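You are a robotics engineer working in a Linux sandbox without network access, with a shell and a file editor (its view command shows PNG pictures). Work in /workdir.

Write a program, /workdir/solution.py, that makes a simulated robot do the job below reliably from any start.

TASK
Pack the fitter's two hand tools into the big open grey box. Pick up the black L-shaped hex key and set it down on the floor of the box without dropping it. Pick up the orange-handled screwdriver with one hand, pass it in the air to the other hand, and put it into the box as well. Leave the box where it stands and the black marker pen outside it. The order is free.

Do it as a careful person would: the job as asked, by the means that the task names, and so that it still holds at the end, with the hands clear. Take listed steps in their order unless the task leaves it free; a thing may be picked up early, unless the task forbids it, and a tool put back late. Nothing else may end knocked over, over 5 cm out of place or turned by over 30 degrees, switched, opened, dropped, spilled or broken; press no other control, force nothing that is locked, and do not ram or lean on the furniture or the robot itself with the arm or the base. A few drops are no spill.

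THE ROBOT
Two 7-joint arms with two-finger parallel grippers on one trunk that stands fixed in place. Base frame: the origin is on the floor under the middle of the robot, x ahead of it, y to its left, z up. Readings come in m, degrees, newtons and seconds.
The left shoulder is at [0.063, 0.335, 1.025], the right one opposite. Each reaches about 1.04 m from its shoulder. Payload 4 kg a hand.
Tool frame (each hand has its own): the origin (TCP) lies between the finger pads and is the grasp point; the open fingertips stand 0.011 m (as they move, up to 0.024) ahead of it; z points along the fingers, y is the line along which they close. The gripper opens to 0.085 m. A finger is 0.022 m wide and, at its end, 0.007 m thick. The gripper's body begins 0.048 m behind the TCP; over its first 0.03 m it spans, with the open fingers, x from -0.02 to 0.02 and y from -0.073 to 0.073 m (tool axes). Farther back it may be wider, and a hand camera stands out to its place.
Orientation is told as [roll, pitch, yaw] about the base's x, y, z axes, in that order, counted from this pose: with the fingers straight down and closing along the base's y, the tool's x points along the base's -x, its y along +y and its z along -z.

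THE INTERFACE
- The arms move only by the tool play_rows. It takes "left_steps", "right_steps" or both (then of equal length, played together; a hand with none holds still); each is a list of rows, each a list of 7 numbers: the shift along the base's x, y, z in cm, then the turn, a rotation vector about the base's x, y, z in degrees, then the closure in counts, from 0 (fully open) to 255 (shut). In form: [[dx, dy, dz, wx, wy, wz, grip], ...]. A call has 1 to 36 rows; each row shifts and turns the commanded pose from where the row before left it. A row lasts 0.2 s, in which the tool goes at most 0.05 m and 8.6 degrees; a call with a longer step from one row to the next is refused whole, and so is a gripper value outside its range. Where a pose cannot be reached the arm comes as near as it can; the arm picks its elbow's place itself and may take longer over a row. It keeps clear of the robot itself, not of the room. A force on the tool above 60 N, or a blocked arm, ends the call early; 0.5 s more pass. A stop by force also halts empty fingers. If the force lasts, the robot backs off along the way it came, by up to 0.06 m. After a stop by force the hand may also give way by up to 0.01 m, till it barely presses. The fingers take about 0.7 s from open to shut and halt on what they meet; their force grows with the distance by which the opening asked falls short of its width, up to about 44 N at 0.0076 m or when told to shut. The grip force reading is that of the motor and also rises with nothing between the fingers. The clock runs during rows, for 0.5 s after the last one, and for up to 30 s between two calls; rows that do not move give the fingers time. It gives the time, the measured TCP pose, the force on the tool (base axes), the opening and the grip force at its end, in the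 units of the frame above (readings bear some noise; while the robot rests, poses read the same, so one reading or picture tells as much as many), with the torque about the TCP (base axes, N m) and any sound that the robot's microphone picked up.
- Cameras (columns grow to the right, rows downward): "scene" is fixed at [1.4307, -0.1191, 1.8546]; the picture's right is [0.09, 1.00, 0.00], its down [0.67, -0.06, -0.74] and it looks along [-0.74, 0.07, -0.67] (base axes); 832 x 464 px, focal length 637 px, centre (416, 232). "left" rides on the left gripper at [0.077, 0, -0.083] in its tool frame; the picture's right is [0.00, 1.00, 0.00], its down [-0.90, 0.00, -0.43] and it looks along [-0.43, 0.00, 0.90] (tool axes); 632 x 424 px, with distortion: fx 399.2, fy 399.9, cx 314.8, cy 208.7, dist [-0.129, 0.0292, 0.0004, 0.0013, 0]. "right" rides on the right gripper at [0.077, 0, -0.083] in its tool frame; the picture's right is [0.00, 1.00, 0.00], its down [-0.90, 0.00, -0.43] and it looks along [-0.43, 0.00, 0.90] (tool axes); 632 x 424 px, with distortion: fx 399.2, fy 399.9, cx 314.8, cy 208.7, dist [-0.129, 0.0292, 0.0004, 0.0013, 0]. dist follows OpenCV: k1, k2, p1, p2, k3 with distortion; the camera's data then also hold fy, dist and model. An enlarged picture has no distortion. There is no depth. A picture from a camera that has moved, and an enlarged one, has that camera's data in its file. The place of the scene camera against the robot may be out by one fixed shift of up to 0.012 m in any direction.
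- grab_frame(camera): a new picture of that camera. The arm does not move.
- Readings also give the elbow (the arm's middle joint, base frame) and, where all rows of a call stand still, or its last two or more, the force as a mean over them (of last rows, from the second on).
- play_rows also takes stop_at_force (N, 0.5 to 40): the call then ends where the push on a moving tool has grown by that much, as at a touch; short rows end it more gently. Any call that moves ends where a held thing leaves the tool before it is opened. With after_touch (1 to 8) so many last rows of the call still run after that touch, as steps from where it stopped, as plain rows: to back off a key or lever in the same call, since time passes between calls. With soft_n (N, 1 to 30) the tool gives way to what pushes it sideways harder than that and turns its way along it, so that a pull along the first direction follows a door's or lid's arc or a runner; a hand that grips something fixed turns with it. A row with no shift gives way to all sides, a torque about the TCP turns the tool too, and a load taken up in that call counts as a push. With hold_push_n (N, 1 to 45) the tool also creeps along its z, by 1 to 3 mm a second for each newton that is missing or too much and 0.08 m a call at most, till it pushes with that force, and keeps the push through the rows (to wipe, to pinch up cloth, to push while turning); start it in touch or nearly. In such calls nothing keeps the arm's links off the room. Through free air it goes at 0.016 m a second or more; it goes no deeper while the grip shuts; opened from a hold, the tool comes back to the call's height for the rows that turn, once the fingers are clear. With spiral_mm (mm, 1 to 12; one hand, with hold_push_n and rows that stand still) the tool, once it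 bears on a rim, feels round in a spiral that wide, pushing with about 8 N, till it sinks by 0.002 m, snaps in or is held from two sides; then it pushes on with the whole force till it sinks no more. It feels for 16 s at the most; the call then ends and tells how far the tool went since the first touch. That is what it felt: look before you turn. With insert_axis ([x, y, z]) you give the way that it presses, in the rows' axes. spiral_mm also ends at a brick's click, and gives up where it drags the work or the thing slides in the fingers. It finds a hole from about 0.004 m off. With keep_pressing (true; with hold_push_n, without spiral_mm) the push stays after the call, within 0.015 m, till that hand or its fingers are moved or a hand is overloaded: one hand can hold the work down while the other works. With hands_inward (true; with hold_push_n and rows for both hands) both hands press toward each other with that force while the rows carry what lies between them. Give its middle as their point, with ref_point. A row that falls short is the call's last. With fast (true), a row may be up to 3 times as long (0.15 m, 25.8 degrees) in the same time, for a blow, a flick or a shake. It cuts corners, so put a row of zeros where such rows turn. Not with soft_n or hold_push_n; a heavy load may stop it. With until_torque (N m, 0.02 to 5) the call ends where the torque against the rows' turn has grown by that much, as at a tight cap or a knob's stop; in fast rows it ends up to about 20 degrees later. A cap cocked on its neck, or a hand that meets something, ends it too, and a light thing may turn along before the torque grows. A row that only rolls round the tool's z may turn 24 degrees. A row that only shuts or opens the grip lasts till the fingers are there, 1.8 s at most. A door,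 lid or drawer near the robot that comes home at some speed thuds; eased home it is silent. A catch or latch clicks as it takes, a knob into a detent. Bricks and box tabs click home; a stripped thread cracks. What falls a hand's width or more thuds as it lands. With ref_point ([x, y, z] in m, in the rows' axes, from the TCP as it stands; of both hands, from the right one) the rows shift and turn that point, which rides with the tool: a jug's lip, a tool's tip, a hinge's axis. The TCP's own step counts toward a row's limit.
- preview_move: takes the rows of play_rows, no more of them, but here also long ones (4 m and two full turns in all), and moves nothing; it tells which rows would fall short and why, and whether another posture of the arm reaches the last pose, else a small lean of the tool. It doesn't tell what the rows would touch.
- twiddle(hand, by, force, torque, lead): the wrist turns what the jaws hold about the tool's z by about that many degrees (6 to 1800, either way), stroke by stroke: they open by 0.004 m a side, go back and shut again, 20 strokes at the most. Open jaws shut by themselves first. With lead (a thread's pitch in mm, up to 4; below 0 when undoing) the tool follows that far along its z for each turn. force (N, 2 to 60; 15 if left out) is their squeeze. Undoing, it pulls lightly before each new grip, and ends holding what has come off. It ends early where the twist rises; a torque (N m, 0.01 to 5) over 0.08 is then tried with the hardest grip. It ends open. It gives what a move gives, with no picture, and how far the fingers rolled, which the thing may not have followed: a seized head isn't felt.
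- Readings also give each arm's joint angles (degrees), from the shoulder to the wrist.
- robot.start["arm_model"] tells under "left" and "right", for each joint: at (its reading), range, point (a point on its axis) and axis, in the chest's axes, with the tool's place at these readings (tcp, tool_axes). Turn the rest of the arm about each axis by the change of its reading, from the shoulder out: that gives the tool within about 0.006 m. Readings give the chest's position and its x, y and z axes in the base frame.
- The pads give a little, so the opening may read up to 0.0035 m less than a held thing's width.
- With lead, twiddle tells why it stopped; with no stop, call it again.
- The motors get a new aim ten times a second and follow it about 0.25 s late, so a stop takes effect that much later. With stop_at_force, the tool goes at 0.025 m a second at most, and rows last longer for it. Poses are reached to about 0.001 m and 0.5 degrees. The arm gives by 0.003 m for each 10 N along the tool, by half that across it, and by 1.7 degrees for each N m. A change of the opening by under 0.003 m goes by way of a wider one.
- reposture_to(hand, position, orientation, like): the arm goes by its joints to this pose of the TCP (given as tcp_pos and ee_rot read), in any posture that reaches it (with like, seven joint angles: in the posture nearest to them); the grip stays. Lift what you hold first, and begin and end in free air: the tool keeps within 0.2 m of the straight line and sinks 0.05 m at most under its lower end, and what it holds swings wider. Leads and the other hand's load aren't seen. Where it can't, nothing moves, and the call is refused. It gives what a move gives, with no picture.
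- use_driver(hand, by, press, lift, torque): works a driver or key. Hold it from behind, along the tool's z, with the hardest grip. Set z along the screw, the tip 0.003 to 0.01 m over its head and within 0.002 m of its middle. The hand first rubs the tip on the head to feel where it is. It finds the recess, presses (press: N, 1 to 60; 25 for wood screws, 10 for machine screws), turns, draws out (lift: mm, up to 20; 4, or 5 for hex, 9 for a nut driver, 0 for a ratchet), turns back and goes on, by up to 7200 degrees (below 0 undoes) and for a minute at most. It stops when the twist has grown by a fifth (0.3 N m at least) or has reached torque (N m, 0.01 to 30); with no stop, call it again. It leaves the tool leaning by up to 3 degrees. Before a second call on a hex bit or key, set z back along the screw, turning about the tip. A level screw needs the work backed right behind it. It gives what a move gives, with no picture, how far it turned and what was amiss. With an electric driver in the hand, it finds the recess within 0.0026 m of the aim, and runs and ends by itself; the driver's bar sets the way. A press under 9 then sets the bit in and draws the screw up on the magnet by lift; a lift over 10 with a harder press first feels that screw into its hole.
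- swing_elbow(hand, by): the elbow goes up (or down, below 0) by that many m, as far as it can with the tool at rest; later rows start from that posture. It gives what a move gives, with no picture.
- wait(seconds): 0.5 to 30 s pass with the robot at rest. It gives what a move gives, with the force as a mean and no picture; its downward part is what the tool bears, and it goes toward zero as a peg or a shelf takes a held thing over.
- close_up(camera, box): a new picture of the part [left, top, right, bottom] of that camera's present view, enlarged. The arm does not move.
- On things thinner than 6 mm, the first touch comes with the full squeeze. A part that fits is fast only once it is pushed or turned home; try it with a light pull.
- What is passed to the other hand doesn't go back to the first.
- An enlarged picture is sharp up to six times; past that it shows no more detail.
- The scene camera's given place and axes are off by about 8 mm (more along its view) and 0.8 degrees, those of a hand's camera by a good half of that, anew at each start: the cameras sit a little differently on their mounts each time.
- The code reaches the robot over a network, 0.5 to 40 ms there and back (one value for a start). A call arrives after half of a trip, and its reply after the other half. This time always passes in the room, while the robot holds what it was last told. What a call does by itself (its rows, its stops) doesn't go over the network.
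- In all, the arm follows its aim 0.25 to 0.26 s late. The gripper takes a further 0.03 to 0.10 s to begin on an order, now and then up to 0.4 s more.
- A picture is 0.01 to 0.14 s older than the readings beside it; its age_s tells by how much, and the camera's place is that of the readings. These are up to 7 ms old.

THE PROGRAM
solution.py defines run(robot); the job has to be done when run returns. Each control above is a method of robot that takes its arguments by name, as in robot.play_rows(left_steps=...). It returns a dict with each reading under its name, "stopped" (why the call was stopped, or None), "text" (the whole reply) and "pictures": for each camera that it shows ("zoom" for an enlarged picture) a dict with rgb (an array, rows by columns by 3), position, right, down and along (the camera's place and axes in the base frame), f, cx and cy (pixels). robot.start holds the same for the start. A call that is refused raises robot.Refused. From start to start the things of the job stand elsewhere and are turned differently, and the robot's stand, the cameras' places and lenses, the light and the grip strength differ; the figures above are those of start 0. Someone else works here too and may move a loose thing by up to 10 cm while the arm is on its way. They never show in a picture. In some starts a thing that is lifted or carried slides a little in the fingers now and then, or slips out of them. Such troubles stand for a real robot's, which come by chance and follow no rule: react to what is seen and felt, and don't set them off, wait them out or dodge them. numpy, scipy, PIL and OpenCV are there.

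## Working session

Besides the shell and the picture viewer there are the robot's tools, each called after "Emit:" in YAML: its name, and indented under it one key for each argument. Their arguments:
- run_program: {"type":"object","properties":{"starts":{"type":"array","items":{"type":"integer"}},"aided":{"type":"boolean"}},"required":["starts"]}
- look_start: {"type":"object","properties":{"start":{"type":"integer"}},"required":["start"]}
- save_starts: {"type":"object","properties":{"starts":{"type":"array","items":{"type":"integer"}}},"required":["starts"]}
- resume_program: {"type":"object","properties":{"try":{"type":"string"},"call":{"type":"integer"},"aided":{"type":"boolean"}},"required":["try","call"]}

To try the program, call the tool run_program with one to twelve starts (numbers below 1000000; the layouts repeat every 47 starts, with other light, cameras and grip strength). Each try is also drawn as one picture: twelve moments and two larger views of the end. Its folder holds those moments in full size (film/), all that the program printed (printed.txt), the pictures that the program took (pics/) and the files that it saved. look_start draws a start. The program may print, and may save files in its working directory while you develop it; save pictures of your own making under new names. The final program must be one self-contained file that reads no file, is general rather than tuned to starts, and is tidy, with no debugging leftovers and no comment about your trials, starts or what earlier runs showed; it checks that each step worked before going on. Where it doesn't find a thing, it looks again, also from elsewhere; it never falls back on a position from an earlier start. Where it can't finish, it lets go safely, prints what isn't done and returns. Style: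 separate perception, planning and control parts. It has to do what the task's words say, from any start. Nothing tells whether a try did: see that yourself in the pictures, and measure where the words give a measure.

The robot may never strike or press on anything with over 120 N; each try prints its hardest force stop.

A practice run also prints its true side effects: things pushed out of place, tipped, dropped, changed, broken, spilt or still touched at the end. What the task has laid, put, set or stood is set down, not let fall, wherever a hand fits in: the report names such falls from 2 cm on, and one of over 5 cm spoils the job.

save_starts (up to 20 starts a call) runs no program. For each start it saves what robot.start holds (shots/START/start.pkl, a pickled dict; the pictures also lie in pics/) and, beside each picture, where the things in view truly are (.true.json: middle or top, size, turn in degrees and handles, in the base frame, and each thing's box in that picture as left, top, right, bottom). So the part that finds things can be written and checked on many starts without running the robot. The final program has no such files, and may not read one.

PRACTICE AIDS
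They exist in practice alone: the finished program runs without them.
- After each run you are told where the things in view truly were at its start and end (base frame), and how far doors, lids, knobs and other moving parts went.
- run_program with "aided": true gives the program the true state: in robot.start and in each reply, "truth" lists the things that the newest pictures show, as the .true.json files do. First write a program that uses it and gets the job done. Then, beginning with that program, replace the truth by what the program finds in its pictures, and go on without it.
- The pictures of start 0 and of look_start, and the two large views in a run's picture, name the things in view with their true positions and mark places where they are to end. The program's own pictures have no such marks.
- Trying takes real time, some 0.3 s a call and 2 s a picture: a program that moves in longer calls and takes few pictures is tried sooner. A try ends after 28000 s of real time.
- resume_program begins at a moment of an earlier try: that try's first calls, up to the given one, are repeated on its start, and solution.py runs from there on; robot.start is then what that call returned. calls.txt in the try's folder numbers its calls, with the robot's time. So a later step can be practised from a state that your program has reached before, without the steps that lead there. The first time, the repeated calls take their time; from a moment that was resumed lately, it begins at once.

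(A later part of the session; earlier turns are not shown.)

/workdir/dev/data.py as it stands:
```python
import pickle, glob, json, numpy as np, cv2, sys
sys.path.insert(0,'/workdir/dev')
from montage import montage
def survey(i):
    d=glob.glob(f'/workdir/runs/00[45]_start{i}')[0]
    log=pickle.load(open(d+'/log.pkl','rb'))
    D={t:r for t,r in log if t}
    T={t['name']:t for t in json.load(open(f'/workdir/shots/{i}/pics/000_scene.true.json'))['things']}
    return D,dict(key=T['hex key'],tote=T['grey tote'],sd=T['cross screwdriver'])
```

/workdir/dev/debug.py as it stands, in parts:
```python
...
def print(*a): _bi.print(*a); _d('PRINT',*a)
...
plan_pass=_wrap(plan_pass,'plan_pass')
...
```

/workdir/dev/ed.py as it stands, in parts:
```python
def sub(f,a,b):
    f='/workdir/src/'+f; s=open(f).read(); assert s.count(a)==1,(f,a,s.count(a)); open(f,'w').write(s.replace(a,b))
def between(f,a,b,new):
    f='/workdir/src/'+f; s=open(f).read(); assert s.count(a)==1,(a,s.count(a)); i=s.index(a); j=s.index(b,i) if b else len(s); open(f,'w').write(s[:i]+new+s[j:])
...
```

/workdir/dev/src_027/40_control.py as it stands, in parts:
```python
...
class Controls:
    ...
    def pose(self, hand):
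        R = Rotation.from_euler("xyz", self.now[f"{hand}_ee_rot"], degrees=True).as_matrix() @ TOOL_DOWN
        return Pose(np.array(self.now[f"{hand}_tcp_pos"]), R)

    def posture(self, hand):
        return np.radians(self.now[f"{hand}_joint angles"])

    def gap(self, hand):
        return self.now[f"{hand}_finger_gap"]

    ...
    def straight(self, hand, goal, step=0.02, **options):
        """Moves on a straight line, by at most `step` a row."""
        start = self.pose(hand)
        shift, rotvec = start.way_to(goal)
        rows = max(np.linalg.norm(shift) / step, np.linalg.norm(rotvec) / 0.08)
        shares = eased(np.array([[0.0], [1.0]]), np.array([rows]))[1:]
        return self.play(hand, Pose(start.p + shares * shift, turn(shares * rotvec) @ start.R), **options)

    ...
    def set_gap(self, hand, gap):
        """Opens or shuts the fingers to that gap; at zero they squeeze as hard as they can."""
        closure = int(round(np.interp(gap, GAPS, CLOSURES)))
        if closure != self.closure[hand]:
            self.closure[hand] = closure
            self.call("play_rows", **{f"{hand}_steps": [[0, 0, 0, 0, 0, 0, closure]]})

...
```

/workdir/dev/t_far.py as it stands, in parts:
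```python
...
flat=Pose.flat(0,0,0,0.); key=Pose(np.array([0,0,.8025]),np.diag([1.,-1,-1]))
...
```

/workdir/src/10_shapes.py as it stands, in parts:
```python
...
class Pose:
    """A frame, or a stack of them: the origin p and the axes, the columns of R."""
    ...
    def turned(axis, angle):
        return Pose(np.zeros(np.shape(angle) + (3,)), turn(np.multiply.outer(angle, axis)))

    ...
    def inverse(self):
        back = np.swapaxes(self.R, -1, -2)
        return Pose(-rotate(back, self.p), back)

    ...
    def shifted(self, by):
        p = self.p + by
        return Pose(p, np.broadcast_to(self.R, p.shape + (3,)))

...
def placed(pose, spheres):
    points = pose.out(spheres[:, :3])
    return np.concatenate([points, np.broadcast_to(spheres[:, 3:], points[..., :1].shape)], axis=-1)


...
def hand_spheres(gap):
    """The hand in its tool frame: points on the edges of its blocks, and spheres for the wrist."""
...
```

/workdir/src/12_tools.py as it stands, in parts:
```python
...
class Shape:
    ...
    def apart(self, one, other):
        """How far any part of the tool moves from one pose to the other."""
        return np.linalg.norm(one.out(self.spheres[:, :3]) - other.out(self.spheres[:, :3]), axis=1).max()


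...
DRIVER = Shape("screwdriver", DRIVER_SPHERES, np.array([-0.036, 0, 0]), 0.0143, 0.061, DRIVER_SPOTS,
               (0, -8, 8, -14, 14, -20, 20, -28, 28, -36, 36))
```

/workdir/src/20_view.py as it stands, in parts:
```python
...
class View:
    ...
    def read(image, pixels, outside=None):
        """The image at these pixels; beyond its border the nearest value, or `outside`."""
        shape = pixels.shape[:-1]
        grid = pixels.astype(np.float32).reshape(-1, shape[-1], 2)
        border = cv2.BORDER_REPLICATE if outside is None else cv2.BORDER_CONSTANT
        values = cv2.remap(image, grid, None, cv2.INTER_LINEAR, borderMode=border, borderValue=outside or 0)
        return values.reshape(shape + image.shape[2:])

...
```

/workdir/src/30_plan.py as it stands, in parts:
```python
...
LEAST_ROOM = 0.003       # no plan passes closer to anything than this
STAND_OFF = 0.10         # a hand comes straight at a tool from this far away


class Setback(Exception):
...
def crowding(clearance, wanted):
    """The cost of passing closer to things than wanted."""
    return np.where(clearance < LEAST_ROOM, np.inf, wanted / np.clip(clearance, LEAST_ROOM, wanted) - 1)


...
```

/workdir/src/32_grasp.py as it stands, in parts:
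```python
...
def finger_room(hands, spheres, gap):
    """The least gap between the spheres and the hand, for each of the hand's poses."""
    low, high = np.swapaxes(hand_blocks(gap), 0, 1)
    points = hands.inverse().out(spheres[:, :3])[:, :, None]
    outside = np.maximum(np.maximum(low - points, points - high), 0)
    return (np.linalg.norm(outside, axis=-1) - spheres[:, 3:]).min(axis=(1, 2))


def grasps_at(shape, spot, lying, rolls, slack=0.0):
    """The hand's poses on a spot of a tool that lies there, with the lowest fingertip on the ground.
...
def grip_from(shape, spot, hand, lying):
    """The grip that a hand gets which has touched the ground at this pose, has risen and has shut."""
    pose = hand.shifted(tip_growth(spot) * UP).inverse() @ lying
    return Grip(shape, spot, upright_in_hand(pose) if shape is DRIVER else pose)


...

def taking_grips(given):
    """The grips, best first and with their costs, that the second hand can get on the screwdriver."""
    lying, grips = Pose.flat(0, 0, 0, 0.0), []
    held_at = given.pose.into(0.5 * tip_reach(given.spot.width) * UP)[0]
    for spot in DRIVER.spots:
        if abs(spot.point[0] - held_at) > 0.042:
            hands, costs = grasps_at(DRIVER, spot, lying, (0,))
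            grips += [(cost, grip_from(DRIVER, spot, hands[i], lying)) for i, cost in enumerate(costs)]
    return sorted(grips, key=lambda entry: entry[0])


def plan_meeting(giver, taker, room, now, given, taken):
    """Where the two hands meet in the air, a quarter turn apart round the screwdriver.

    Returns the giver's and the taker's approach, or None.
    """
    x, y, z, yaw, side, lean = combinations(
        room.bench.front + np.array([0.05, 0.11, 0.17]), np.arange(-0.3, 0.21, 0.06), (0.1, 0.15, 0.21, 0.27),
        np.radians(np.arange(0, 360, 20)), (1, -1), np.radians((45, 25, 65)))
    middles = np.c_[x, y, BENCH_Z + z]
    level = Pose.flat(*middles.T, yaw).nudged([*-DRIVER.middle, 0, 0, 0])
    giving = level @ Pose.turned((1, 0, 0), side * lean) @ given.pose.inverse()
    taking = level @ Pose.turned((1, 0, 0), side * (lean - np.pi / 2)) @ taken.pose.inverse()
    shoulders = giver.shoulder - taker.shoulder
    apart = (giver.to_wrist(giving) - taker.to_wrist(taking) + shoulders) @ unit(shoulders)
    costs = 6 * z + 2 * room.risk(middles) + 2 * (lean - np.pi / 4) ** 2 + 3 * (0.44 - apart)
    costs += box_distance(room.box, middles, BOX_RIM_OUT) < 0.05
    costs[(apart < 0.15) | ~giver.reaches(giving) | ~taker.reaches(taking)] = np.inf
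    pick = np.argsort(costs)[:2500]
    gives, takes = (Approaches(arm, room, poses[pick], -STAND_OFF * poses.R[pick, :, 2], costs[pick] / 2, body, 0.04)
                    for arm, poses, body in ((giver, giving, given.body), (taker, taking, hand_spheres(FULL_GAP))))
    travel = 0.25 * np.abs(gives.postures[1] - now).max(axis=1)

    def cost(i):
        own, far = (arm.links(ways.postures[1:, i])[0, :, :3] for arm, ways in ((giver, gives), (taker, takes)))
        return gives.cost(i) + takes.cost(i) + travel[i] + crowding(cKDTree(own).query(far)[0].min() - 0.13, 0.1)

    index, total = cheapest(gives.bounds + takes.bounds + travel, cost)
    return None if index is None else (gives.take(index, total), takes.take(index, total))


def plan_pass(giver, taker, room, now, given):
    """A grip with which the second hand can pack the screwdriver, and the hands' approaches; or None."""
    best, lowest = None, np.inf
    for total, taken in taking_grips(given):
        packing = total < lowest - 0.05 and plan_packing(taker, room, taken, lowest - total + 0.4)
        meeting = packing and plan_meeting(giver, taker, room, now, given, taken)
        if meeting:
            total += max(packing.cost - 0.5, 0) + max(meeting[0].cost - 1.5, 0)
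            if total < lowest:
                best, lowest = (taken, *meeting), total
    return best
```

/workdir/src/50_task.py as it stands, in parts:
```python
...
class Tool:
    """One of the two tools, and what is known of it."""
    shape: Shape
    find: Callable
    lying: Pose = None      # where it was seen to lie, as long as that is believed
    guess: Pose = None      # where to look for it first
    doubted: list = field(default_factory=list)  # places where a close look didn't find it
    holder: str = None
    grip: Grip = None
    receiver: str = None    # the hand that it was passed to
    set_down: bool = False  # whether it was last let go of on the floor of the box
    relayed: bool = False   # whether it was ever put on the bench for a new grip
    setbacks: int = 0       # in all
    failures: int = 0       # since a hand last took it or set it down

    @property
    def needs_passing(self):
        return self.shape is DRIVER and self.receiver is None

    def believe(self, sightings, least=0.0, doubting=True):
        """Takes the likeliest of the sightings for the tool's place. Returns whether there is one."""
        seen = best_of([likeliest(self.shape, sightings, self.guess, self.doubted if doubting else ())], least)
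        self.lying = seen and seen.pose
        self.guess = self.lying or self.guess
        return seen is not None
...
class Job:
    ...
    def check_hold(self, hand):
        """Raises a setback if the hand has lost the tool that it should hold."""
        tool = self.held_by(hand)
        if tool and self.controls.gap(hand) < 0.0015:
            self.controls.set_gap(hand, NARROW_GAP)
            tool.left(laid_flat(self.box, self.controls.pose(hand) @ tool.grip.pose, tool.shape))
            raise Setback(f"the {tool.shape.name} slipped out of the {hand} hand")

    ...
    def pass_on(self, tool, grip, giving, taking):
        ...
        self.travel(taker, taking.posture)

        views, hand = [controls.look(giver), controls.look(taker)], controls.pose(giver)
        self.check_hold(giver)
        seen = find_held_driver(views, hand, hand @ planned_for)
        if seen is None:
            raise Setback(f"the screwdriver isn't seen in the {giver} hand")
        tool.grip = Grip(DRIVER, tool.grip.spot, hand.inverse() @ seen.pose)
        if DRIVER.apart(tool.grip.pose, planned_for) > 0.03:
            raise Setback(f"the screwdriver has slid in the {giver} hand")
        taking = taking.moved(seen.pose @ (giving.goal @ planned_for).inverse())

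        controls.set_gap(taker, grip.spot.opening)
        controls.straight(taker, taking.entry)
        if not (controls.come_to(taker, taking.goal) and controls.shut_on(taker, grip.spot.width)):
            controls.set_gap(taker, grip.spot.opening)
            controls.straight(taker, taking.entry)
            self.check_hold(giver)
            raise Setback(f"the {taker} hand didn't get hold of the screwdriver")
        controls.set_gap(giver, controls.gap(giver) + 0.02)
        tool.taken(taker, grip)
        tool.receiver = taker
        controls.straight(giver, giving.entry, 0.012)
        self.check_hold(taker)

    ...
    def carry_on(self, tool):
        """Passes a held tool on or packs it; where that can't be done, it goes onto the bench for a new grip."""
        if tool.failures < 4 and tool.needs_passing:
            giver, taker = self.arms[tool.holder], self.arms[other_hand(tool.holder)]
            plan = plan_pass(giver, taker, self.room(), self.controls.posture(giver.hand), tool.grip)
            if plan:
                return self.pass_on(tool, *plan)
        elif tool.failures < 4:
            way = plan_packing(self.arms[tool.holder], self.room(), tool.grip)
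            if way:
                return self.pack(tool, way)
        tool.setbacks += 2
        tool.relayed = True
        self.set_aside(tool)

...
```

View /workdir/runs/031_start152/film.png

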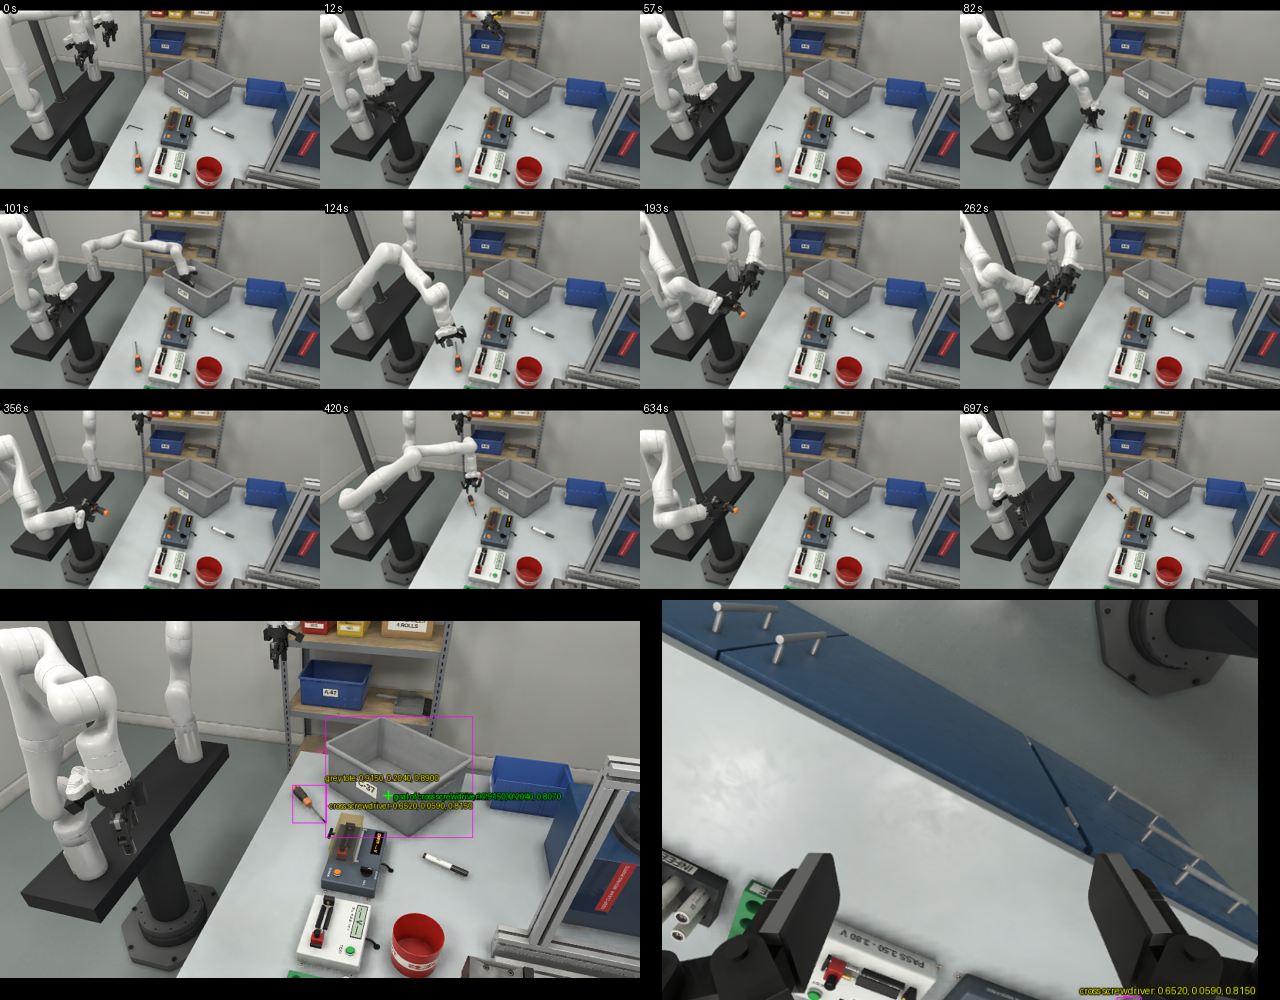

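```bash
cd /workdir && cat > dev/t_hh2.py <<'E'
exec(open('/workdir/dev/lib.py').read())
import time
def room_between(given, taken, angle):
    giver, taker = given.pose.inverse(), Pose.turned((1, 0, 0), angle) @ taken.pose.inverse()
    def passing(moving, gap, standing, width):
        path = moving.shifted(np.outer(np.linspace(0, -0.06, 7), moving.R[:, 2]))
        return finger_room(path, placed(standing, hand_spheres(width)), gap).min()
    return passing(taker, taken.spot.opening, giver, given.spot.width),passing(giver, given.spot.width + 0.02, taker, taken.spot.width)
lying=DRIVER.lying(0,0,0.)
for spot in DRIVER.spots[:3]:
    hands,costs=grasps_at(DRIVER,spot,lying,(0,))
    for gi in (0,1,2):
        given=grip_from(DRIVER,spot,hands[gi],lying)
        print('given',spot.point[0],given.pose.R[:,0])
        o=[]
        for c,taken in taking_grips(given):
            if not np.isfinite(c) or taken.pose.R[0,0]<0: continue
            t=time.time()
            o.append('%.0f/%.0f:%s'%(1000*taken.spot.point[0],np.degrees(np.arcsin(taken.pose.R[2,0])),','.join('%.0f'%(1000*min(room_between(given,taken,np.radians(a)))) for a in (90,120))))
        print('  ',' '.join(o),'%.3fs'%(time.time()-t))
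E
python dev/t_hh2.py
```

```text
given -0.016 [-0.998  0.     0.061]
   -69/0:15,20 -69/-12:8,16 -69/12:20,20 -69/-24:0,11 -69/24:22,19 -69/-34:0,4 -69/34:22,19 -69/44:20,18 45/0:27,31 45/-12:33,36 45/12:20,24 45/-24:34,34 45/24:6,15 45/-34:35,34 45/34:0,6 45/-44:34,33 45/44:0,1 0.135s
given -0.016 [-0.964  0.     0.267]
   -69/0:6,14 -69/-12:0,10 -69/12:13,13 -69/-24:0,5 -69/24:16,12 -69/-34:0,1 -69/34:16,12 -69/44:14,13 45/0:30,30 45/-12:34,34 45/12:22,23 45/-24:33,33 45/24:12,15 45/-34:34,33 45/34:0,7 45/-44:34,33 45/44:0,2 0.168s
given -0.016 [-0.989  0.    -0.148]
   -69/0:21,24 -69/-12:14,18 -69/12:27,26 -69/-24:6,11 -69/24:28,24 -69/-34:0,3 -69/34:28,24 -69/44:26,24 45/0:22,28 45/-12:28,31 45/12:12,23 45/-24:29,29 45/24:0,17 45/-34:30,28 45/34:0,8 45/-44:30,28 45/44:0,2 0.141s
given -0.069 [-0.998  0.     0.061]
   -16/0:18,22 -16/-12:24,25 -16/12:10,16 -16/-24:27,23 -16/24:1,9 -16/-34:28,22 -16/34:0,2 17/0:44,54 17/-12:57,59 17/12:29,45 -16/-44:26,21 -16/44:0,0 17/-24:57,58 17/24:17,29 45/0:62,77 45/-12:81,86 45/12:42,56 17/-34:58,57 45/-24:84,85 45/24:22,34 17/34:9,16 45/-34:85,84 45/34:13,15 17/-44:57,56 45/-44:84,83 45/44:0,0 0.171s
given -0.069 [-0.964  0.     0.267]
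   -16/0:22,21 -16/-12:27,25 -16/12:15,14 -16/-24:29,25 -16/24:4,8 -16/-34:30,25 -16/34:0,2 17/0:49,54 17/-12:58,58 17/12:32,46 -16/-44:28,26 -16/44:0,0 17/-24:58,57 17/24:18,30 45/0:69,77 45/-12:86,86 45/12:48,57 17/-34:58,57 45/-24:85,85 45/24:29,35 17/34:11,17 45/-34:86,85 45/34:13,16 17/-44:58,56 45/-44:85,84 45/44:1,0 0.148s
given -0.069 [-0.989  0.    -0.148]
   -16/0:12,18 -16/-12:18,20 -16/12:5,12 -16/-24:21,18 -16/24:0,6 -16/-34:23,18 -16/34:0,1 17/0:41,49 17/-12:48,55 17/12:28,44 -16/-44:21,17 -16/44:0,0 17/-24:51,53 17/24:17,30 45/0:56,73 45/-12:62,73 45/12:37,58 17/-34:54,53 45/-24:68,75 45/24:18,36 17/34:5,16 45/-34:73,76 45/34:12,17 17/-44:53,52 45/-44:73,76 45/44:0,0 0.114s
given 0.017 [-0.998  0.     0.061]
   -69/0:35,51 -69/-12:33,46 -69/12:34,53 -69/-24:21,37 -69/24:34,52 -69/-34:11,24 -69/34:34,51 -69/44:34,50 0.160s
given 0.017 [-0.964  0.     0.267]
   -69/0:21,40 -69/-12:24,40 -69/12:18,40 -69/-24:12,34 -69/24:16,41 -69/-34:0,26 -69/34:12,41 -69/44:11,38 0.161s
given 0.017 [-0.989  0.    -0.148]
   -69/0:49,58 -69/-12:31,52 -69/12:55,59 -69/-24:17,38 -69/24:57,58 -69/-34:12,25 -69/34:58,58 -69/44:57,57 0.146s
```

```bash
cd /workdir && python - <<'E'
exec(open('/workdir/dev/ed.py').read())
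between(G,'def taking_grips(given):','def plan_meeting(','''def taking_grips(failed):
    """The grips, best first and with their costs, that the second hand can get on the screwdriver."""
    lying, grips = Pose.flat(0, 0, 0, 0.0), []
    for spot in DRIVER.spots:
        hands, costs = grasps_at(DRIVER, spot, lying, (0,))
        for i, cost in enumerate(costs):
            grip = grip_from(DRIVER, spot, hands[i], lying)
            grips.append((cost + sum(DRIVER.apart(grip.pose, other.pose) < 0.05 for other in failed), grip))
    return sorted(grips, key=lambda entry: entry[0])


def room_between(given, taken):
    """The least gap between the hands, a quarter turn apart, as the taker comes and the giver draws back."""
    def passing(moving, gap, standing, width):
        path = moving.shifted(np.outer(np.linspace(0, -0.06, 7), moving.R[:, 2]))
        return finger_room(path, placed(standing, hand_spheres(width)), gap).min()

    giver, taker = given.pose.inverse(), Pose.turned((1, 0, 0), np.pi / 2) @ taken.pose.inverse()
    return min(passing(taker, taken.spot.opening, giver, given.spot.width),
               passing(giver, given.spot.width + LETTING_GO, taker, taken.spot.width))


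''')
between(G,'def plan_pass(','        packing = total <','''def plan_pass(giver, taker, room, now, given, failed):
    """A grip with which the second hand can pack the screwdriver, and the hands' approaches; or None."""
    best, lowest = None, np.inf
    for total, taken in taking_grips(failed):
        if total < lowest - 0.05:
            total += crowding(room_between(given, taken) - 0.002, 0.01)
''')
sub(P,'''STAND_OFF = 0.10         # a hand comes straight at a tool from this far away
''','''STAND_OFF = 0.10         # a hand comes straight at a tool from this far away
LETTING_GO = 0.02        # by how much the giving hand opens
''')
sub(T,'controls.set_gap(giver, controls.gap(giver) + 0.02)','controls.set_gap(giver, controls.gap(giver) + LETTING_GO)')
sub(T,'if DRIVER.apart(tool.grip.pose, planned_for) > 0.03:','if DRIVER.apart(tool.grip.pose, planned_for) > 0.03 or room_between(tool.grip, grip) < LEAST_ROOM:')
sub(T,'''            controls.straight(taker, taking.entry)
            self.check_hold(giver)
''','''            controls.straight(taker, taking.entry)
            tool.failed_grips.append(grip)
            self.check_hold(giver)
''')
sub(T,'self.controls.posture(giver.hand), tool.grip)','self.controls.posture(giver.hand), tool.grip, tool.failed_grips)')
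sub(T,'''    doubted: list = field(default_factory=list)  # places where a close look didn't find it
''','')
sub(T,'''    failures: int = 0       # since a hand last took it or set it down
''','''    failures: int = 0       # since a hand last took it
    doubted: list = field(default_factory=list)       # places where a close look didn't find it
    failed_grips: list = field(default_factory=list)  # that the second hand tried in vain
''')
E
sed -n '/^def plan_pass/,$p' src/32_grasp.py; awk 'length>120{print FILENAME":"FNR": "length}' src/*.py; ./build.sh dev/debug.py; cat dev/t_far.py | head -50
```

```text
def plan_pass(giver, taker, room, now, given, failed):
    """A grip with which the second hand can pack the screwdriver, and the hands' approaches; or None."""
    best, lowest = None, np.inf
    for total, taken in taking_grips(failed):
        if total < lowest - 0.05:
            total += crowding(room_between(given, taken) - 0.002, 0.01)
        packing = total < lowest - 0.05 and plan_packing(taker, room, taken, lowest - total + 0.4)
        meeting = packing and plan_meeting(giver, taker, room, now, given, taken)
        if meeting:
            total += max(packing.cost - 0.5, 0) + max(meeting[0].cost - 1.5, 0)
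            if total < lowest:
                best, lowest = (taken, *meeting), total
    return best
exec(open('/workdir/dev/lib.py').read())
import time,sys
start,L=load_run('019_start62'); A={h:Arm(start,h) for h in HANDS}
class Flat:
    front=.52
    def distance(self,p): return np.ones(p.shape[:-1])
flat=Pose.flat(0,0,0,0.); key=Pose(np.array([0,0,.8025]),np.diag([1.,-1,-1]))
kg=[]
for spot in (KEY.spots[0],KEY.spots[4]):
    hands,c=grasps_at(KEY,spot,key,(0,)); kg+=[(c[i],grip_from(KEY,spot,hands[i],key)) for i in range(7) if np.isfinite(c[i])]
sd=Pose.flat(0,0,.8155,0.); hands,c=grasps_at(DRIVER,DRIVER.spots[0],sd,(0,)); given=grip_from(DRIVER,DRIVER.spots[0],hands[0],sd)
tg=[g for g in taking_grips(given) if g[0]<4]
def desc(e,room):
    c,p,g=e; T=p.goal@g.pose; f=T.out(g.shape.middle)[2]-BOX_FLOOR_Z-g.shape.height
    cl=room.gaps(placed(p.goal.shifted(np.linspace(0,1,12)[:,None]*(p.entry.p-p.goal.p)),g.body)).min()
    return 'c%.1f x%.3f lean%.0f dip%.0f roll%.0f fall%.0f clear%.0f'%(c,g.spot.point[0],np.degrees(np.arccos(-p.goal.R[2,2])),np.degrees(np.arcsin(T.R[2,0])),np.degrees(np.arcsin(p.goal.R[2,1])),1000*f,1000*cl)
for x,y,yaw in ((.65,.15,0),(.85,.18,0),(.968,.081,5),(.939,.25,89),(.97,.25,90),(.97,.08,45),(.97,.08,90),(1.0,.2,0),(1.0,.2,90),(1.0,.08,0),(1.0,.08,90)):
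    t=time.time(); room=Room(Flat(),Pose.flat(x,y,.8,np.radians(yaw)))
    ks=[(c+p.cost,p,g) for c,g in kg for p in [plan_packing(A['left'],room,g)] if p]
    s=''
    if ks:
        c,p,g=e=min(ks,key=lambda e:e[0]); s='key n%d '%len(ks)+desc(e,room); room=room.including(placed(laid_flat(room.box,p.goal@g.pose,KEY),KEY_SPHERES))
    ds=[(c+p.cost,p,g) for c,g in tg[::3] for p in [plan_packing(A['left'],room,g)] if p]
    print(x,y,yaw,s,'| driver',('n%d '%len(ds)+desc(min(ds,key=lambda e:e[0]),room)) if ds else 'none','%.1fs each'%((time.time()-t)/(len(kg)+len(tg[::3]))),flush=True)
```

Emit:
run_program:
  starts: [152,155,156,149,168,158,159,160]
  aided: true

```text
start 152: the program ran to its end; ended at 244 s after 81 calls; force stops 0; side effects: none; picture: runs/032_start152/film.png
truly, at the start (base frame, m): hex key middle [0.601, -0.203, 0.802], turned 171.0 degrees; grey tote middle [0.915, 0.204, 0.89], turned -33.0 degrees; cross screwdriver middle [0.683, -0.39, 0.815], turned 115.0 degrees
truly, at the end (base frame, m): hex key middle [0.899, 0.192, 0.806], turned -137.0 degrees; grey tote middle [0.915, 0.204, 0.89], turned -33.0 degrees; cross screwdriver middle [0.964, 0.263, 0.816], turned -33.0 degrees
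truly, parts that move: amber charger hood turns from 0 (shut) to 80 (open) degrees: -0 at the start, -0 to -0 on the way, -0 at the end; red tester probe slides from 0 (shut) to 13 (open) mm: 0 at the start, 0 to 0 on the way, 0 at the end; orange charge button slides from 0 (shut) to 3 (open) mm: -0 at the start, -0 to -0 on the way, -0 at the end; green test button slides from 0 (shut) to 3 (open) mm: -0 at the start, -0 to -0 on the way, -0 at the end; red charger probe slides from 0 (shut) to 13 (open) mm: 0 at the start, 0 to 0 on the way, 0 at the end; black charge dial turns from 0 (shut) to 90 (open) degrees: 0 at the start, 0 to 0 on the way, 0 at the end; tester contact pin slides from 0 (shut) to 4 (open) mm: -0 at the start, -0 to -0 on the way, -0 at the end; charger contact pin slides from 0 (shut) to 4 (open) mm: -0 at the start, -0 to -0 on the way, -0 at the end
The hex key is packed.
The screwdriver is packed.

start 155: the program ran to its end; ended at 241 s after 79 calls; force stops 0; side effects: none; picture: runs/032_start155/film.png
truly, at the start (base frame, m): hex key middle [0.465, -0.067, 0.802], turned 156.0 degrees; grey tote middle [0.939, 0.25, 0.89], turned 89.0 degrees; cross screwdriver middle [0.572, -0.363, 0.815], turned -131.0 degrees
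truly, at the end (base frame, m): hex key middle [0.976, 0.289, 0.806], turned 180.0 degrees; grey tote middle [0.939, 0.25, 0.89], turned 89.0 degrees; cross screwdriver middle [0.96, 0.187, 0.817], turned -102.0 degrees; red tester probe middle [0.722, -0.47, 0.856], slid to 0.0 (shut 0.0, open 0.013)
truly, parts that move: red tester probe slides from 0 (shut) to 13 (open) mm: 0 at the start, 0 to 0 on the way, 0 at the end; amber charger hood turns from 0 (shut) to 80 (open) degrees: -0 at the start, -0 to -0 on the way, -0 at the end; red charger probe slides from 0 (shut) to 13 (open) mm: 0 at the start, 0 to 0 on the way, 0 at the end; orange charge button slides from 0 (shut) to 3 (open) mm: -0 at the start, -0 to -0 on the way, -0 at the end; black charge dial turns from 0 (shut) to 90 (open) degrees: 0 at the start, 0 to 0 on the way, 0 at the end; tester contact pin slides from 0 (shut) to 4 (open) mm: -0 at the start, -0 to -0 on the way, -0 at the end; green test button slides from 0 (shut) to 3 (open) mm: -0 at the start, -0 to -0 on the way, -0 at the end; charger contact pin slides from 0 (shut) to 4 (open) mm: -0 at the start, -0 to -0 on the way, -0 at the end
The hex key is packed.
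The screwdriver is packed.

start 156: the program ran to its end; ended at 232 s after 79 calls; force stops 0; side effects: none; picture: runs/032_start156/film.png
truly, at the start (base frame, m): hex key middle [0.679, -0.319, 0.802], turned -61.0 degrees; grey tote middle [0.968, 0.081, 0.89], turned 5.0 degrees; cross screwdriver middle [0.578, -0.282, 0.815], turned -97.0 degrees
truly, at the end (base frame, m): hex key middle [0.95, 0.1, 0.806], turned -46.0 degrees; grey tote middle [0.968, 0.081, 0.89], turned 5.0 degrees; cross screwdriver middle [1.023, 0.091, 0.816], turned -34.0 degrees; red tester probe middle [0.772, -0.57, 0.856], slid to 0.0 (shut 0.0, open 0.013)
truly, parts that move: red charger probe slides from 0 (shut) to 13 (open) mm: 0 at the start, 0 to 0 on the way, 0 at the end; amber charger hood turns from 0 (shut) to 80 (open) degrees: -0 at the start, -0 to -0 on the way, -0 at the end; orange charge button slides from 0 (shut) to 3 (open) mm: -0 at the start, -0 to -0 on the way, -0 at the end; red tester probe slides from 0 (shut) to 13 (open) mm: 0 at the start, 0 to 0 on the way, 0 at the end; black charge dial turns from 0 (shut) to 90 (open) degrees: 0 at the start, 0 to 0 on the way, 0 at the end; tester contact pin slides from 0 (shut) to 4 (open) mm: -0 at the start, -0 to -0 on the way, -0 at the end; charger contact pin slides from 0 (shut) to 4 (open) mm: -0 at the start, -0 to -0 on the way, -0 at the end; green test button slides from 0 (shut) to 3 (open) mm: -0 at the start, -0 to -0 on the way, -0 at the end
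The hex key is packed.
The screwdriver is packed.

start 149: the program ran to its end; ended at 219 s after 81 calls; force stops 0; side effects: none; picture: runs/032_start149/film.png
truly, at the start (base frame, m): hex key middle [0.691, -0.079, 0.802], turned 24.0 degrees; grey tote middle [0.901, 0.159, 0.89], turned 168.0 degrees; cross screwdriver middle [0.593, -0.235, 0.815], turned 92.0 degrees
truly, at the end (base frame, m): hex key middle [0.87, 0.176, 0.806], turned -15.0 degrees; grey tote middle [0.901, 0.159, 0.89], turned 168.0 degrees; cross screwdriver middle [0.904, 0.115, 0.816], turned 13.0 degrees
truly, parts that move: orange charge button slides from 0 (shut) to 3 (open) mm: -0 at the start, -0 to -0 on the way, -0 at the end; red charger probe slides from 0 (shut) to 13 (open) mm: 0 at the start, 0 to 0 on the way, 0 at the end; amber charger hood turns from 0 (shut) to 80 (open) degrees: -0 at the start, -0 to -0 on the way, -0 at the end; black charge dial turns from 0 (shut) to 90 (open) degrees: 0 at the start, 0 to 0 on the way, 0 at the end; tester contact pin slides from 0 (shut) to 4 (open) mm: -0 at the start, -0 to -0 on the way, -0 at the end; red tester probe slides from 0 (shut) to 13 (open) mm: 0 at the start, 0 to 0 on the way, 0 at the end; charger contact pin slides from 0 (shut) to 4 (open) mm: -0 at the start, -0 to -0 on the way, -0 at the end; green test button slides from 0 (shut) to 3 (open) mm: -0 at the start, -0 to -0 on the way, -0 at the end
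The hex key is packed.
The screwdriver is packed.

start 168: the program ran to its end; ended at 230 s after 77 calls; force stops 0; side effects: none; picture: runs/032_start168/film.png
truly, at the start (base frame, m): hex key middle [0.628, -0.485, 0.802], turned -95.0 degrees; grey tote middle [0.928, 0.093, 0.891], turned -133.0 degrees; cross screwdriver middle [0.597, -0.274, 0.815], turned -143.0 degrees
truly, at the end (base frame, m): hex key middle [0.868, 0.056, 0.808], turned -164.0 degrees; grey tote middle [0.928, 0.093, 0.891], turned -133.0 degrees; cross screwdriver middle [0.942, 0.054, 0.818], turned 64.0 degrees
truly, parts that move: orange charge button slides from 0 (shut) to 3 (open) mm: -0 at the start, -0 to -0 on the way, -0 at the end; red charger probe slides from 0 (shut) to 13 (open) mm: 0 at the start, 0 to 0 on the way, 0 at the end; amber charger hood turns from 0 (shut) to 80 (open) degrees: -0 at the start, -0 to -0 on the way, -0 at the end; red tester probe slides from 0 (shut) to 13 (open) mm: 0 at the start, 0 to 0 on the way, 0 at the end; black charge dial turns from 0 (shut) to 90 (open) degrees: 0 at the start, 0 to 0 on the way, 0 at the end; green test button slides from 0 (shut) to 3 (open) mm: -0 at the start, -0 to -0 on the way, -0 at the end; tester contact pin slides from 0 (shut) to 4 (open) mm: -0 at the start, -0 to -0 on the way, -0 at the end; charger contact pin slides from 0 (shut) to 4 (open) mm: -0 at the start, -0 to -0 on the way, -0 at the end
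The hex key is packed.
The screwdriver is packed.

start 158: the program ran to its end; ended at 219 s after 81 calls; force stops 0; side effects: none; picture: runs/032_start158/film.png
truly, at the start (base frame, m): hex key middle [0.699, 0.014, 0.802], turned 135.0 degrees; grey tote middle [0.854, 0.275, 0.89], turned -8.0 degrees; cross screwdriver middle [0.573, -0.175, 0.815], turned 160.0 degrees
truly, at the end (base frame, m): hex key middle [0.796, 0.278, 0.806], turned -150.0 degrees; grey tote middle [0.854, 0.275, 0.89], turned -8.0 degrees; cross screwdriver middle [0.889, 0.258, 0.816], turned 26.0 degrees; red tester probe middle [0.772, -0.47, 0.856], slid to 0.0 (shut 0.0, open 0.013)
truly, parts that move: red tester probe slides from 0 (shut) to 13 (open) mm: 0 at the start, 0 to 0 on the way, 0 at the end; amber charger hood turns from 0 (shut) to 80 (open) degrees: -0 at the start, -0 to -0 on the way, -0 at the end; red charger probe slides from 0 (shut) to 13 (open) mm: 0 at the start, 0 to 0 on the way, 0 at the end; orange charge button slides from 0 (shut) to 3 (open) mm: -0 at the start, -0 to -0 on the way, -0 at the end; green test button slides from 0 (shut) to 3 (open) mm: -0 at the start, -0 to -0 on the way, -0 at the end; black charge dial turns from 0 (shut) to 90 (open) degrees: 0 at the start, 0 to 0 on the way, 0 at the end; tester contact pin slides from 0 (shut) to 4 (open) mm: -0 at the start, -0 to -0 on the way, -0 at the end; charger contact pin slides from 0 (shut) to 4 (open) mm: -0 at the start, -0 to -0 on the way, -0 at the end
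The hex key is packed.
The screwdriver is packed.

start 159: the program ran to its end; ended at 234 s after 92 calls; force stops 0; side effects: none; picture: runs/032_start159/film.png
truly, at the start (base frame, m): hex key middle [0.575, -0.162, 0.802], turned -175.0 degrees; grey tote middle [0.812, 0.144, 0.89], turned -175.0 degrees; cross screwdriver middle [0.585, -0.48, 0.815], turned 17.0 degrees
truly, at the end (base frame, m): hex key middle [0.769, 0.154, 0.806], turned 165.0 degrees; grey tote middle [0.812, 0.144, 0.89], turned -175.0 degrees; cross screwdriver middle [0.828, 0.086, 0.816], turned -18.0 degrees; red tester probe middle [0.772, -0.52, 0.856], slid to 0.0 (shut 0.0, open 0.013)
truly, parts that move: red tester probe slides from 0 (shut) to 13 (open) mm: 0 at the start, 0 to 0 on the way, 0 at the end; amber charger hood turns from 0 (shut) to 80 (open) degrees: -0 at the start, -0 to -0 on the way, -0 at the end; red charger probe slides from 0 (shut) to 13 (open) mm: 0 at the start, 0 to 0 on the way, 0 at the end; orange charge button slides from 0 (shut) to 3 (open) mm: -0 at the start, -0 to -0 on the way, -0 at the end; black charge dial turns from 0 (shut) to 90 (open) degrees: 0 at the start, 0 to 0 on the way, 0 at the end; green test button slides from 0 (shut) to 3 (open) mm: -0 at the start, -0 to -0 on the way, -0 at the end; tester contact pin slides from 0 (shut) to 4 (open) mm: -0 at the start, -0 to -0 on the way, -0 at the end; charger contact pin slides from 0 (shut) to 4 (open) mm: -0 at the start, -0 to -0 on the way, -0 at the end
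Setback: the right hand met something on its way to the screwdriver.
The hex key is packed.
The screwdriver is packed.

start 160: the program ran to its end; ended at 214 s after 81 calls; force stops 0; side effects: none; picture: runs/032_start160/film.png
truly, at the start (base frame, m): hex key middle [0.597, 0.011, 0.802], turned -29.0 degrees; grey tote middle [0.7, 0.231, 0.89], turned 0.0 degrees; cross screwdriver middle [0.519, -0.292, 0.815], turned -155.0 degrees
truly, at the end (base frame, m): hex key middle [0.679, 0.245, 0.806], turned -61.0 degrees; grey tote middle [0.7, 0.231, 0.89], turned 0.0 degrees; cross screwdriver middle [0.771, 0.228, 0.817], turned -56.0 degrees; red tester probe middle [0.722, -0.52, 0.856], slid to 0.0 (shut 0.0, open 0.013)
truly, parts that move: red tester probe slides from 0 (shut) to 13 (open) mm: 0 at the start, 0 to 0 on the way, 0 at the end; amber charger hood turns from 0 (shut) to 80 (open) degrees: -0 at the start, -0 to -0 on the way, -0 at the end; red charger probe slides from 0 (shut) to 13 (open) mm: 0 at the start, 0 to 0 on the way, 0 at the end; orange charge button slides from 0 (shut) to 3 (open) mm: -0 at the start, -0 to -0 on the way, -0 at the end; black charge dial turns from 0 (shut) to 90 (open) degrees: 0 at the start, 0 to 0 on the way, 0 at the end; green test button slides from 0 (shut) to 3 (open) mm: -0 at the start, -0 to -0 on the way, -0 at the end; tester contact pin slides from 0 (shut) to 4 (open) mm: -0 at the start, -0 to -0 on the way, -0 at the end; charger contact pin slides from 0 (shut) to 4 (open) mm: -0 at the start, -0 to -0 on the way, -0 at the end
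The hex key is packed.
The screwdriver is packed.
```

```bash
cd /workdir; python dev/sum.py '032_*'; for d in runs/032*; do grep "< plan_pass" $d/dbg.txt | sed -E 's/\[[^]]*\] ax/ax/; s/A\(.*\)//' | tr '\n' ' '; grep RSS $d/dbg.txt | tail -1; done
```

```text
032_start149: [l0.91/l24/0.036]; pick K; still 0.79/0.3; box 0.75 0.5; put l c0.32 l24; [r0.00/l0/-0.016]; pick S; still 0.90/0.7; held 0.80/1.8/-0.3; box 0.78 0.1; put l c2.08 l23; box 0.79 0.3
032_start152: [l1.50/l12/0.036]; pick K; still 0.65/2.1; box 0.44 3.7; put l c1.04 l23; [r0.12/l8/-0.016]; pick S; still 0.83/0.3; held 0.80/2.1/-0.6; box 0.53 1.5; put l c2.30 l26; box 0.52 7.2
032_start155: [l4.30/l12/0.052]; pick K; still 0.63/0.3; box 0.78 0.2; put l c3.86 l37; [r0.00/l0/-0.016]; pick S; still 0.90/0.7; held 0.83/3.6/-1.1; box 0.77 0.2; put l c5.03 l35; box 0.76 0.2
032_start156: [l4.22/l34/0.052]; pick K; still 0.73/1.2; box 0.96 0.1; put l c2.79 l35; [r0.00/l0/-0.016]; pick S; still 0.90/0.4; held 0.83/2.8/-0.5; box 0.95 0.2; put l c4.07 l39; box 0.95 0.1
032_start158: [l0.60/l12/0.036]; pick K; still 0.67/1.2; box 0.92 0.2; put l c0.47 l12; [r0.00/l0/-0.016]; pick S; still 0.86/1.7; held 0.79/4.4/-0.9; box 0.90 0.1; put l c1.17 l16; box 0.91 0.0
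032_start159: [l0.33/l12/0.036]; pick K; still 0.66/0.7; box 0.86 0.1; put l c0.20 l12; [r0.00/l0/-0.016]; pick S; !right hand met something on its way to the screwdriver.; [r0.00/l0/-0.016]; pick S; still 0.91/1.2; held 0.89/10.2/2.6; box 0.79 0.3; put l c0.80 l12; box 0.80 0.6
032_start160: [l0.03/l0/0.036]; pick K; still 0.84/0.5; box 0.77 0.3; put l c0.03 l0; [r0.00/l0/-0.016]; pick S; still 0.89/0.8; held 0.80/1.1/-0.4; box 0.69 0.3; put l c0.72 l10; box 0.69 0.3
032_start168: [r6.18/l12/0.068]; pick K; still 0.44/1.4; box 0.98 0.0; put r c5.25 l37; [r0.00/l0/-0.016]; pick S; still 0.89/0.7; held 0.79/1.4/-0.3; box 0.99 0.1; put l c3.42 l35; box 0.97 0.1
 < plan_pass G((-0.069, 0, 0) ax [0.98 0.   0.21])  17.8s   RSS 245 MB cpu 53 s
 < plan_pass G((-0.069, 0, 0) ax [0.91 0.   0.41])  54.3s   RSS 246 MB cpu 79 s
 < plan_pass G((-0.069, 0, 0) ax [-1.  0.  0.])  26.4s   RSS 245 MB cpu 81 s
 < plan_pass G((-0.069, 0, 0) ax [0.83 0.   0.56])  36.1s   RSS 246 MB cpu 66 s
 < plan_pass G((-0.069, 0, 0) ax [0.98 0.   0.21])  14.6s   RSS 245 MB cpu 52 s
 < plan_pass G((-0.069, 0, 0) ax [0.98 0.   0.21])  10.9s   RSS 245 MB cpu 50 s
 < plan_pass G((-0.069, 0, 0) ax [1. 0. 0.])  11.8s   RSS 245 MB cpu 49 s
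 < plan_pass G((-0.069, 0, 0) ax [1. 0. 0.])  19.9s   RSS 245 MB cpu 77 s
```

```bash
cd /workdir && cat > dev/t_rel.py <<'E'
"height of the tools over their resting height when the fingers open in put_down"
import pickle,glob,sys,numpy as np
for d in [d for a in sys.argv[1:] for d in sorted(glob.glob('/workdir/runs/'+a))]:
    try: s,L=pickle.load(open(d+'/log.pkl','rb'))
    except Exception: continue
    o=[]
    for i,(n,k,r,st) in enumerate(L):
        h=next((h for h in ('left','right') if h+'_steps' in k),None)
        if h and 'put_down' in st and k[h+'_steps'][-1][6]<255 and L[i-1][1].get(h+'_steps',[[0]*7])[-1][6]==255:
            name='hex key' if L[i-1][2][h+'_finger_gap']<.01 else 'cross screwdriver'
            g=lambda j:next((t for t in L[j][2].get('truth') or [] if t['name']==name),None)
            a=g(i-1); b=next((g(j) for j in range(i+2,min(i+7,len(L))) if g(j)),None)
            if a and b: o.append('%s low %d mid %d tilt %d'%(name[:3],1000*(a['foot_top_z'][0]-b['foot_top_z'][0]),1000*(a['centre'][2]-b['centre'][2]),a['tilt']))
            else: o.append(name[:3]+' ?')
    print(d.split('/')[-1],' | '.join(o))
E
python dev/t_rel.py '028*' '03*'
```

```text
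028_start101 hex low -1 mid 6 tilt 25 | cro low 11 mid 3 tilt 89
028_start102 hex low 0 mid 1 tilt 1 | cro low 14 mid 11 tilt 71
028_start104 hex low 0 mid 0 tilt 0 | cro low 8 mid 4 tilt 99
028_start109 hex low 1 mid 5 tilt 10 | cro low 10 mid 7 tilt 110
028_start94 hex low -1 mid 6 tilt 24 | cro low 11 mid 3 tilt 87
028_start96 hex low 0 mid 0 tilt 0 | cro low 13 mid 10 tilt 69
028_start98 hex low 0 mid 0 tilt 0 | hex low 0 mid 1 tilt 0 | cro low 13 mid 5 tilt 91
030_start108 hex low -1 mid 7 tilt 28 | cro low 15 mid 15 tilt 54
030_start110 hex low 0 mid 1 tilt 0 | cro low 12 mid 7 tilt 100
030_start122 hex low 0 mid 0 tilt 0 | cro low 11 mid 4 tilt 91
030_start75 hex low 2 mid 14 tilt 43 | cro low 14 mid 5 tilt 90
031_start142 hex low -7 mid 1 tilt 14 | cro low 14 mid 5 tilt 90
031_start144 hex low 0 mid 0 tilt 0 | cro low 14 mid 5 tilt 90
031_start146 hex low 0 mid 1 tilt 0 | cro low 14 mid 5 tilt 91
031_start147 hex low 0 mid 1 tilt 0 | cro low 13 mid 5 tilt 91
031_start150 hex low 0 mid 2 tilt 2 | cro low 14 mid 5 tilt 91
031_start152 hex low 3 mid 9 tilt 22 | cro low -6 mid 5 tilt 12 | cro low 1 mid 7 tilt 13
031_start153 hex low 0 mid 2 tilt 1 | cro low 12 mid 3 tilt 89
031_start154 hex low 0 mid 1 tilt 0 | cro low 10 mid 8 tilt 111
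032_start149 hex low 0 mid 0 tilt 0 | cro low 16 mid 13 tilt 71
032_start152 hex low 3 mid 9 tilt 23 | cro low -10 mid 1 tilt 120
032_start155 hex low -1 mid 7 tilt 28 | cro low 5 mid 8 tilt 48
032_start156 hex low 0 mid 4 tilt 10 | cro low 11 mid 8 tilt 110
032_start158 hex low 0 mid 1 tilt 0 | cro low 13 mid 6 tilt 88
032_start159 hex low 0 mid 1 tilt 0 | cro low 5 mid 3 tilt 109
032_start160 hex low 0 mid 1 tilt 1 | cro low 12 mid 6 tilt 79
032_start168 hex low -1 mid 6 tilt 10 | cro low 9 mid 10 tilt 125
```

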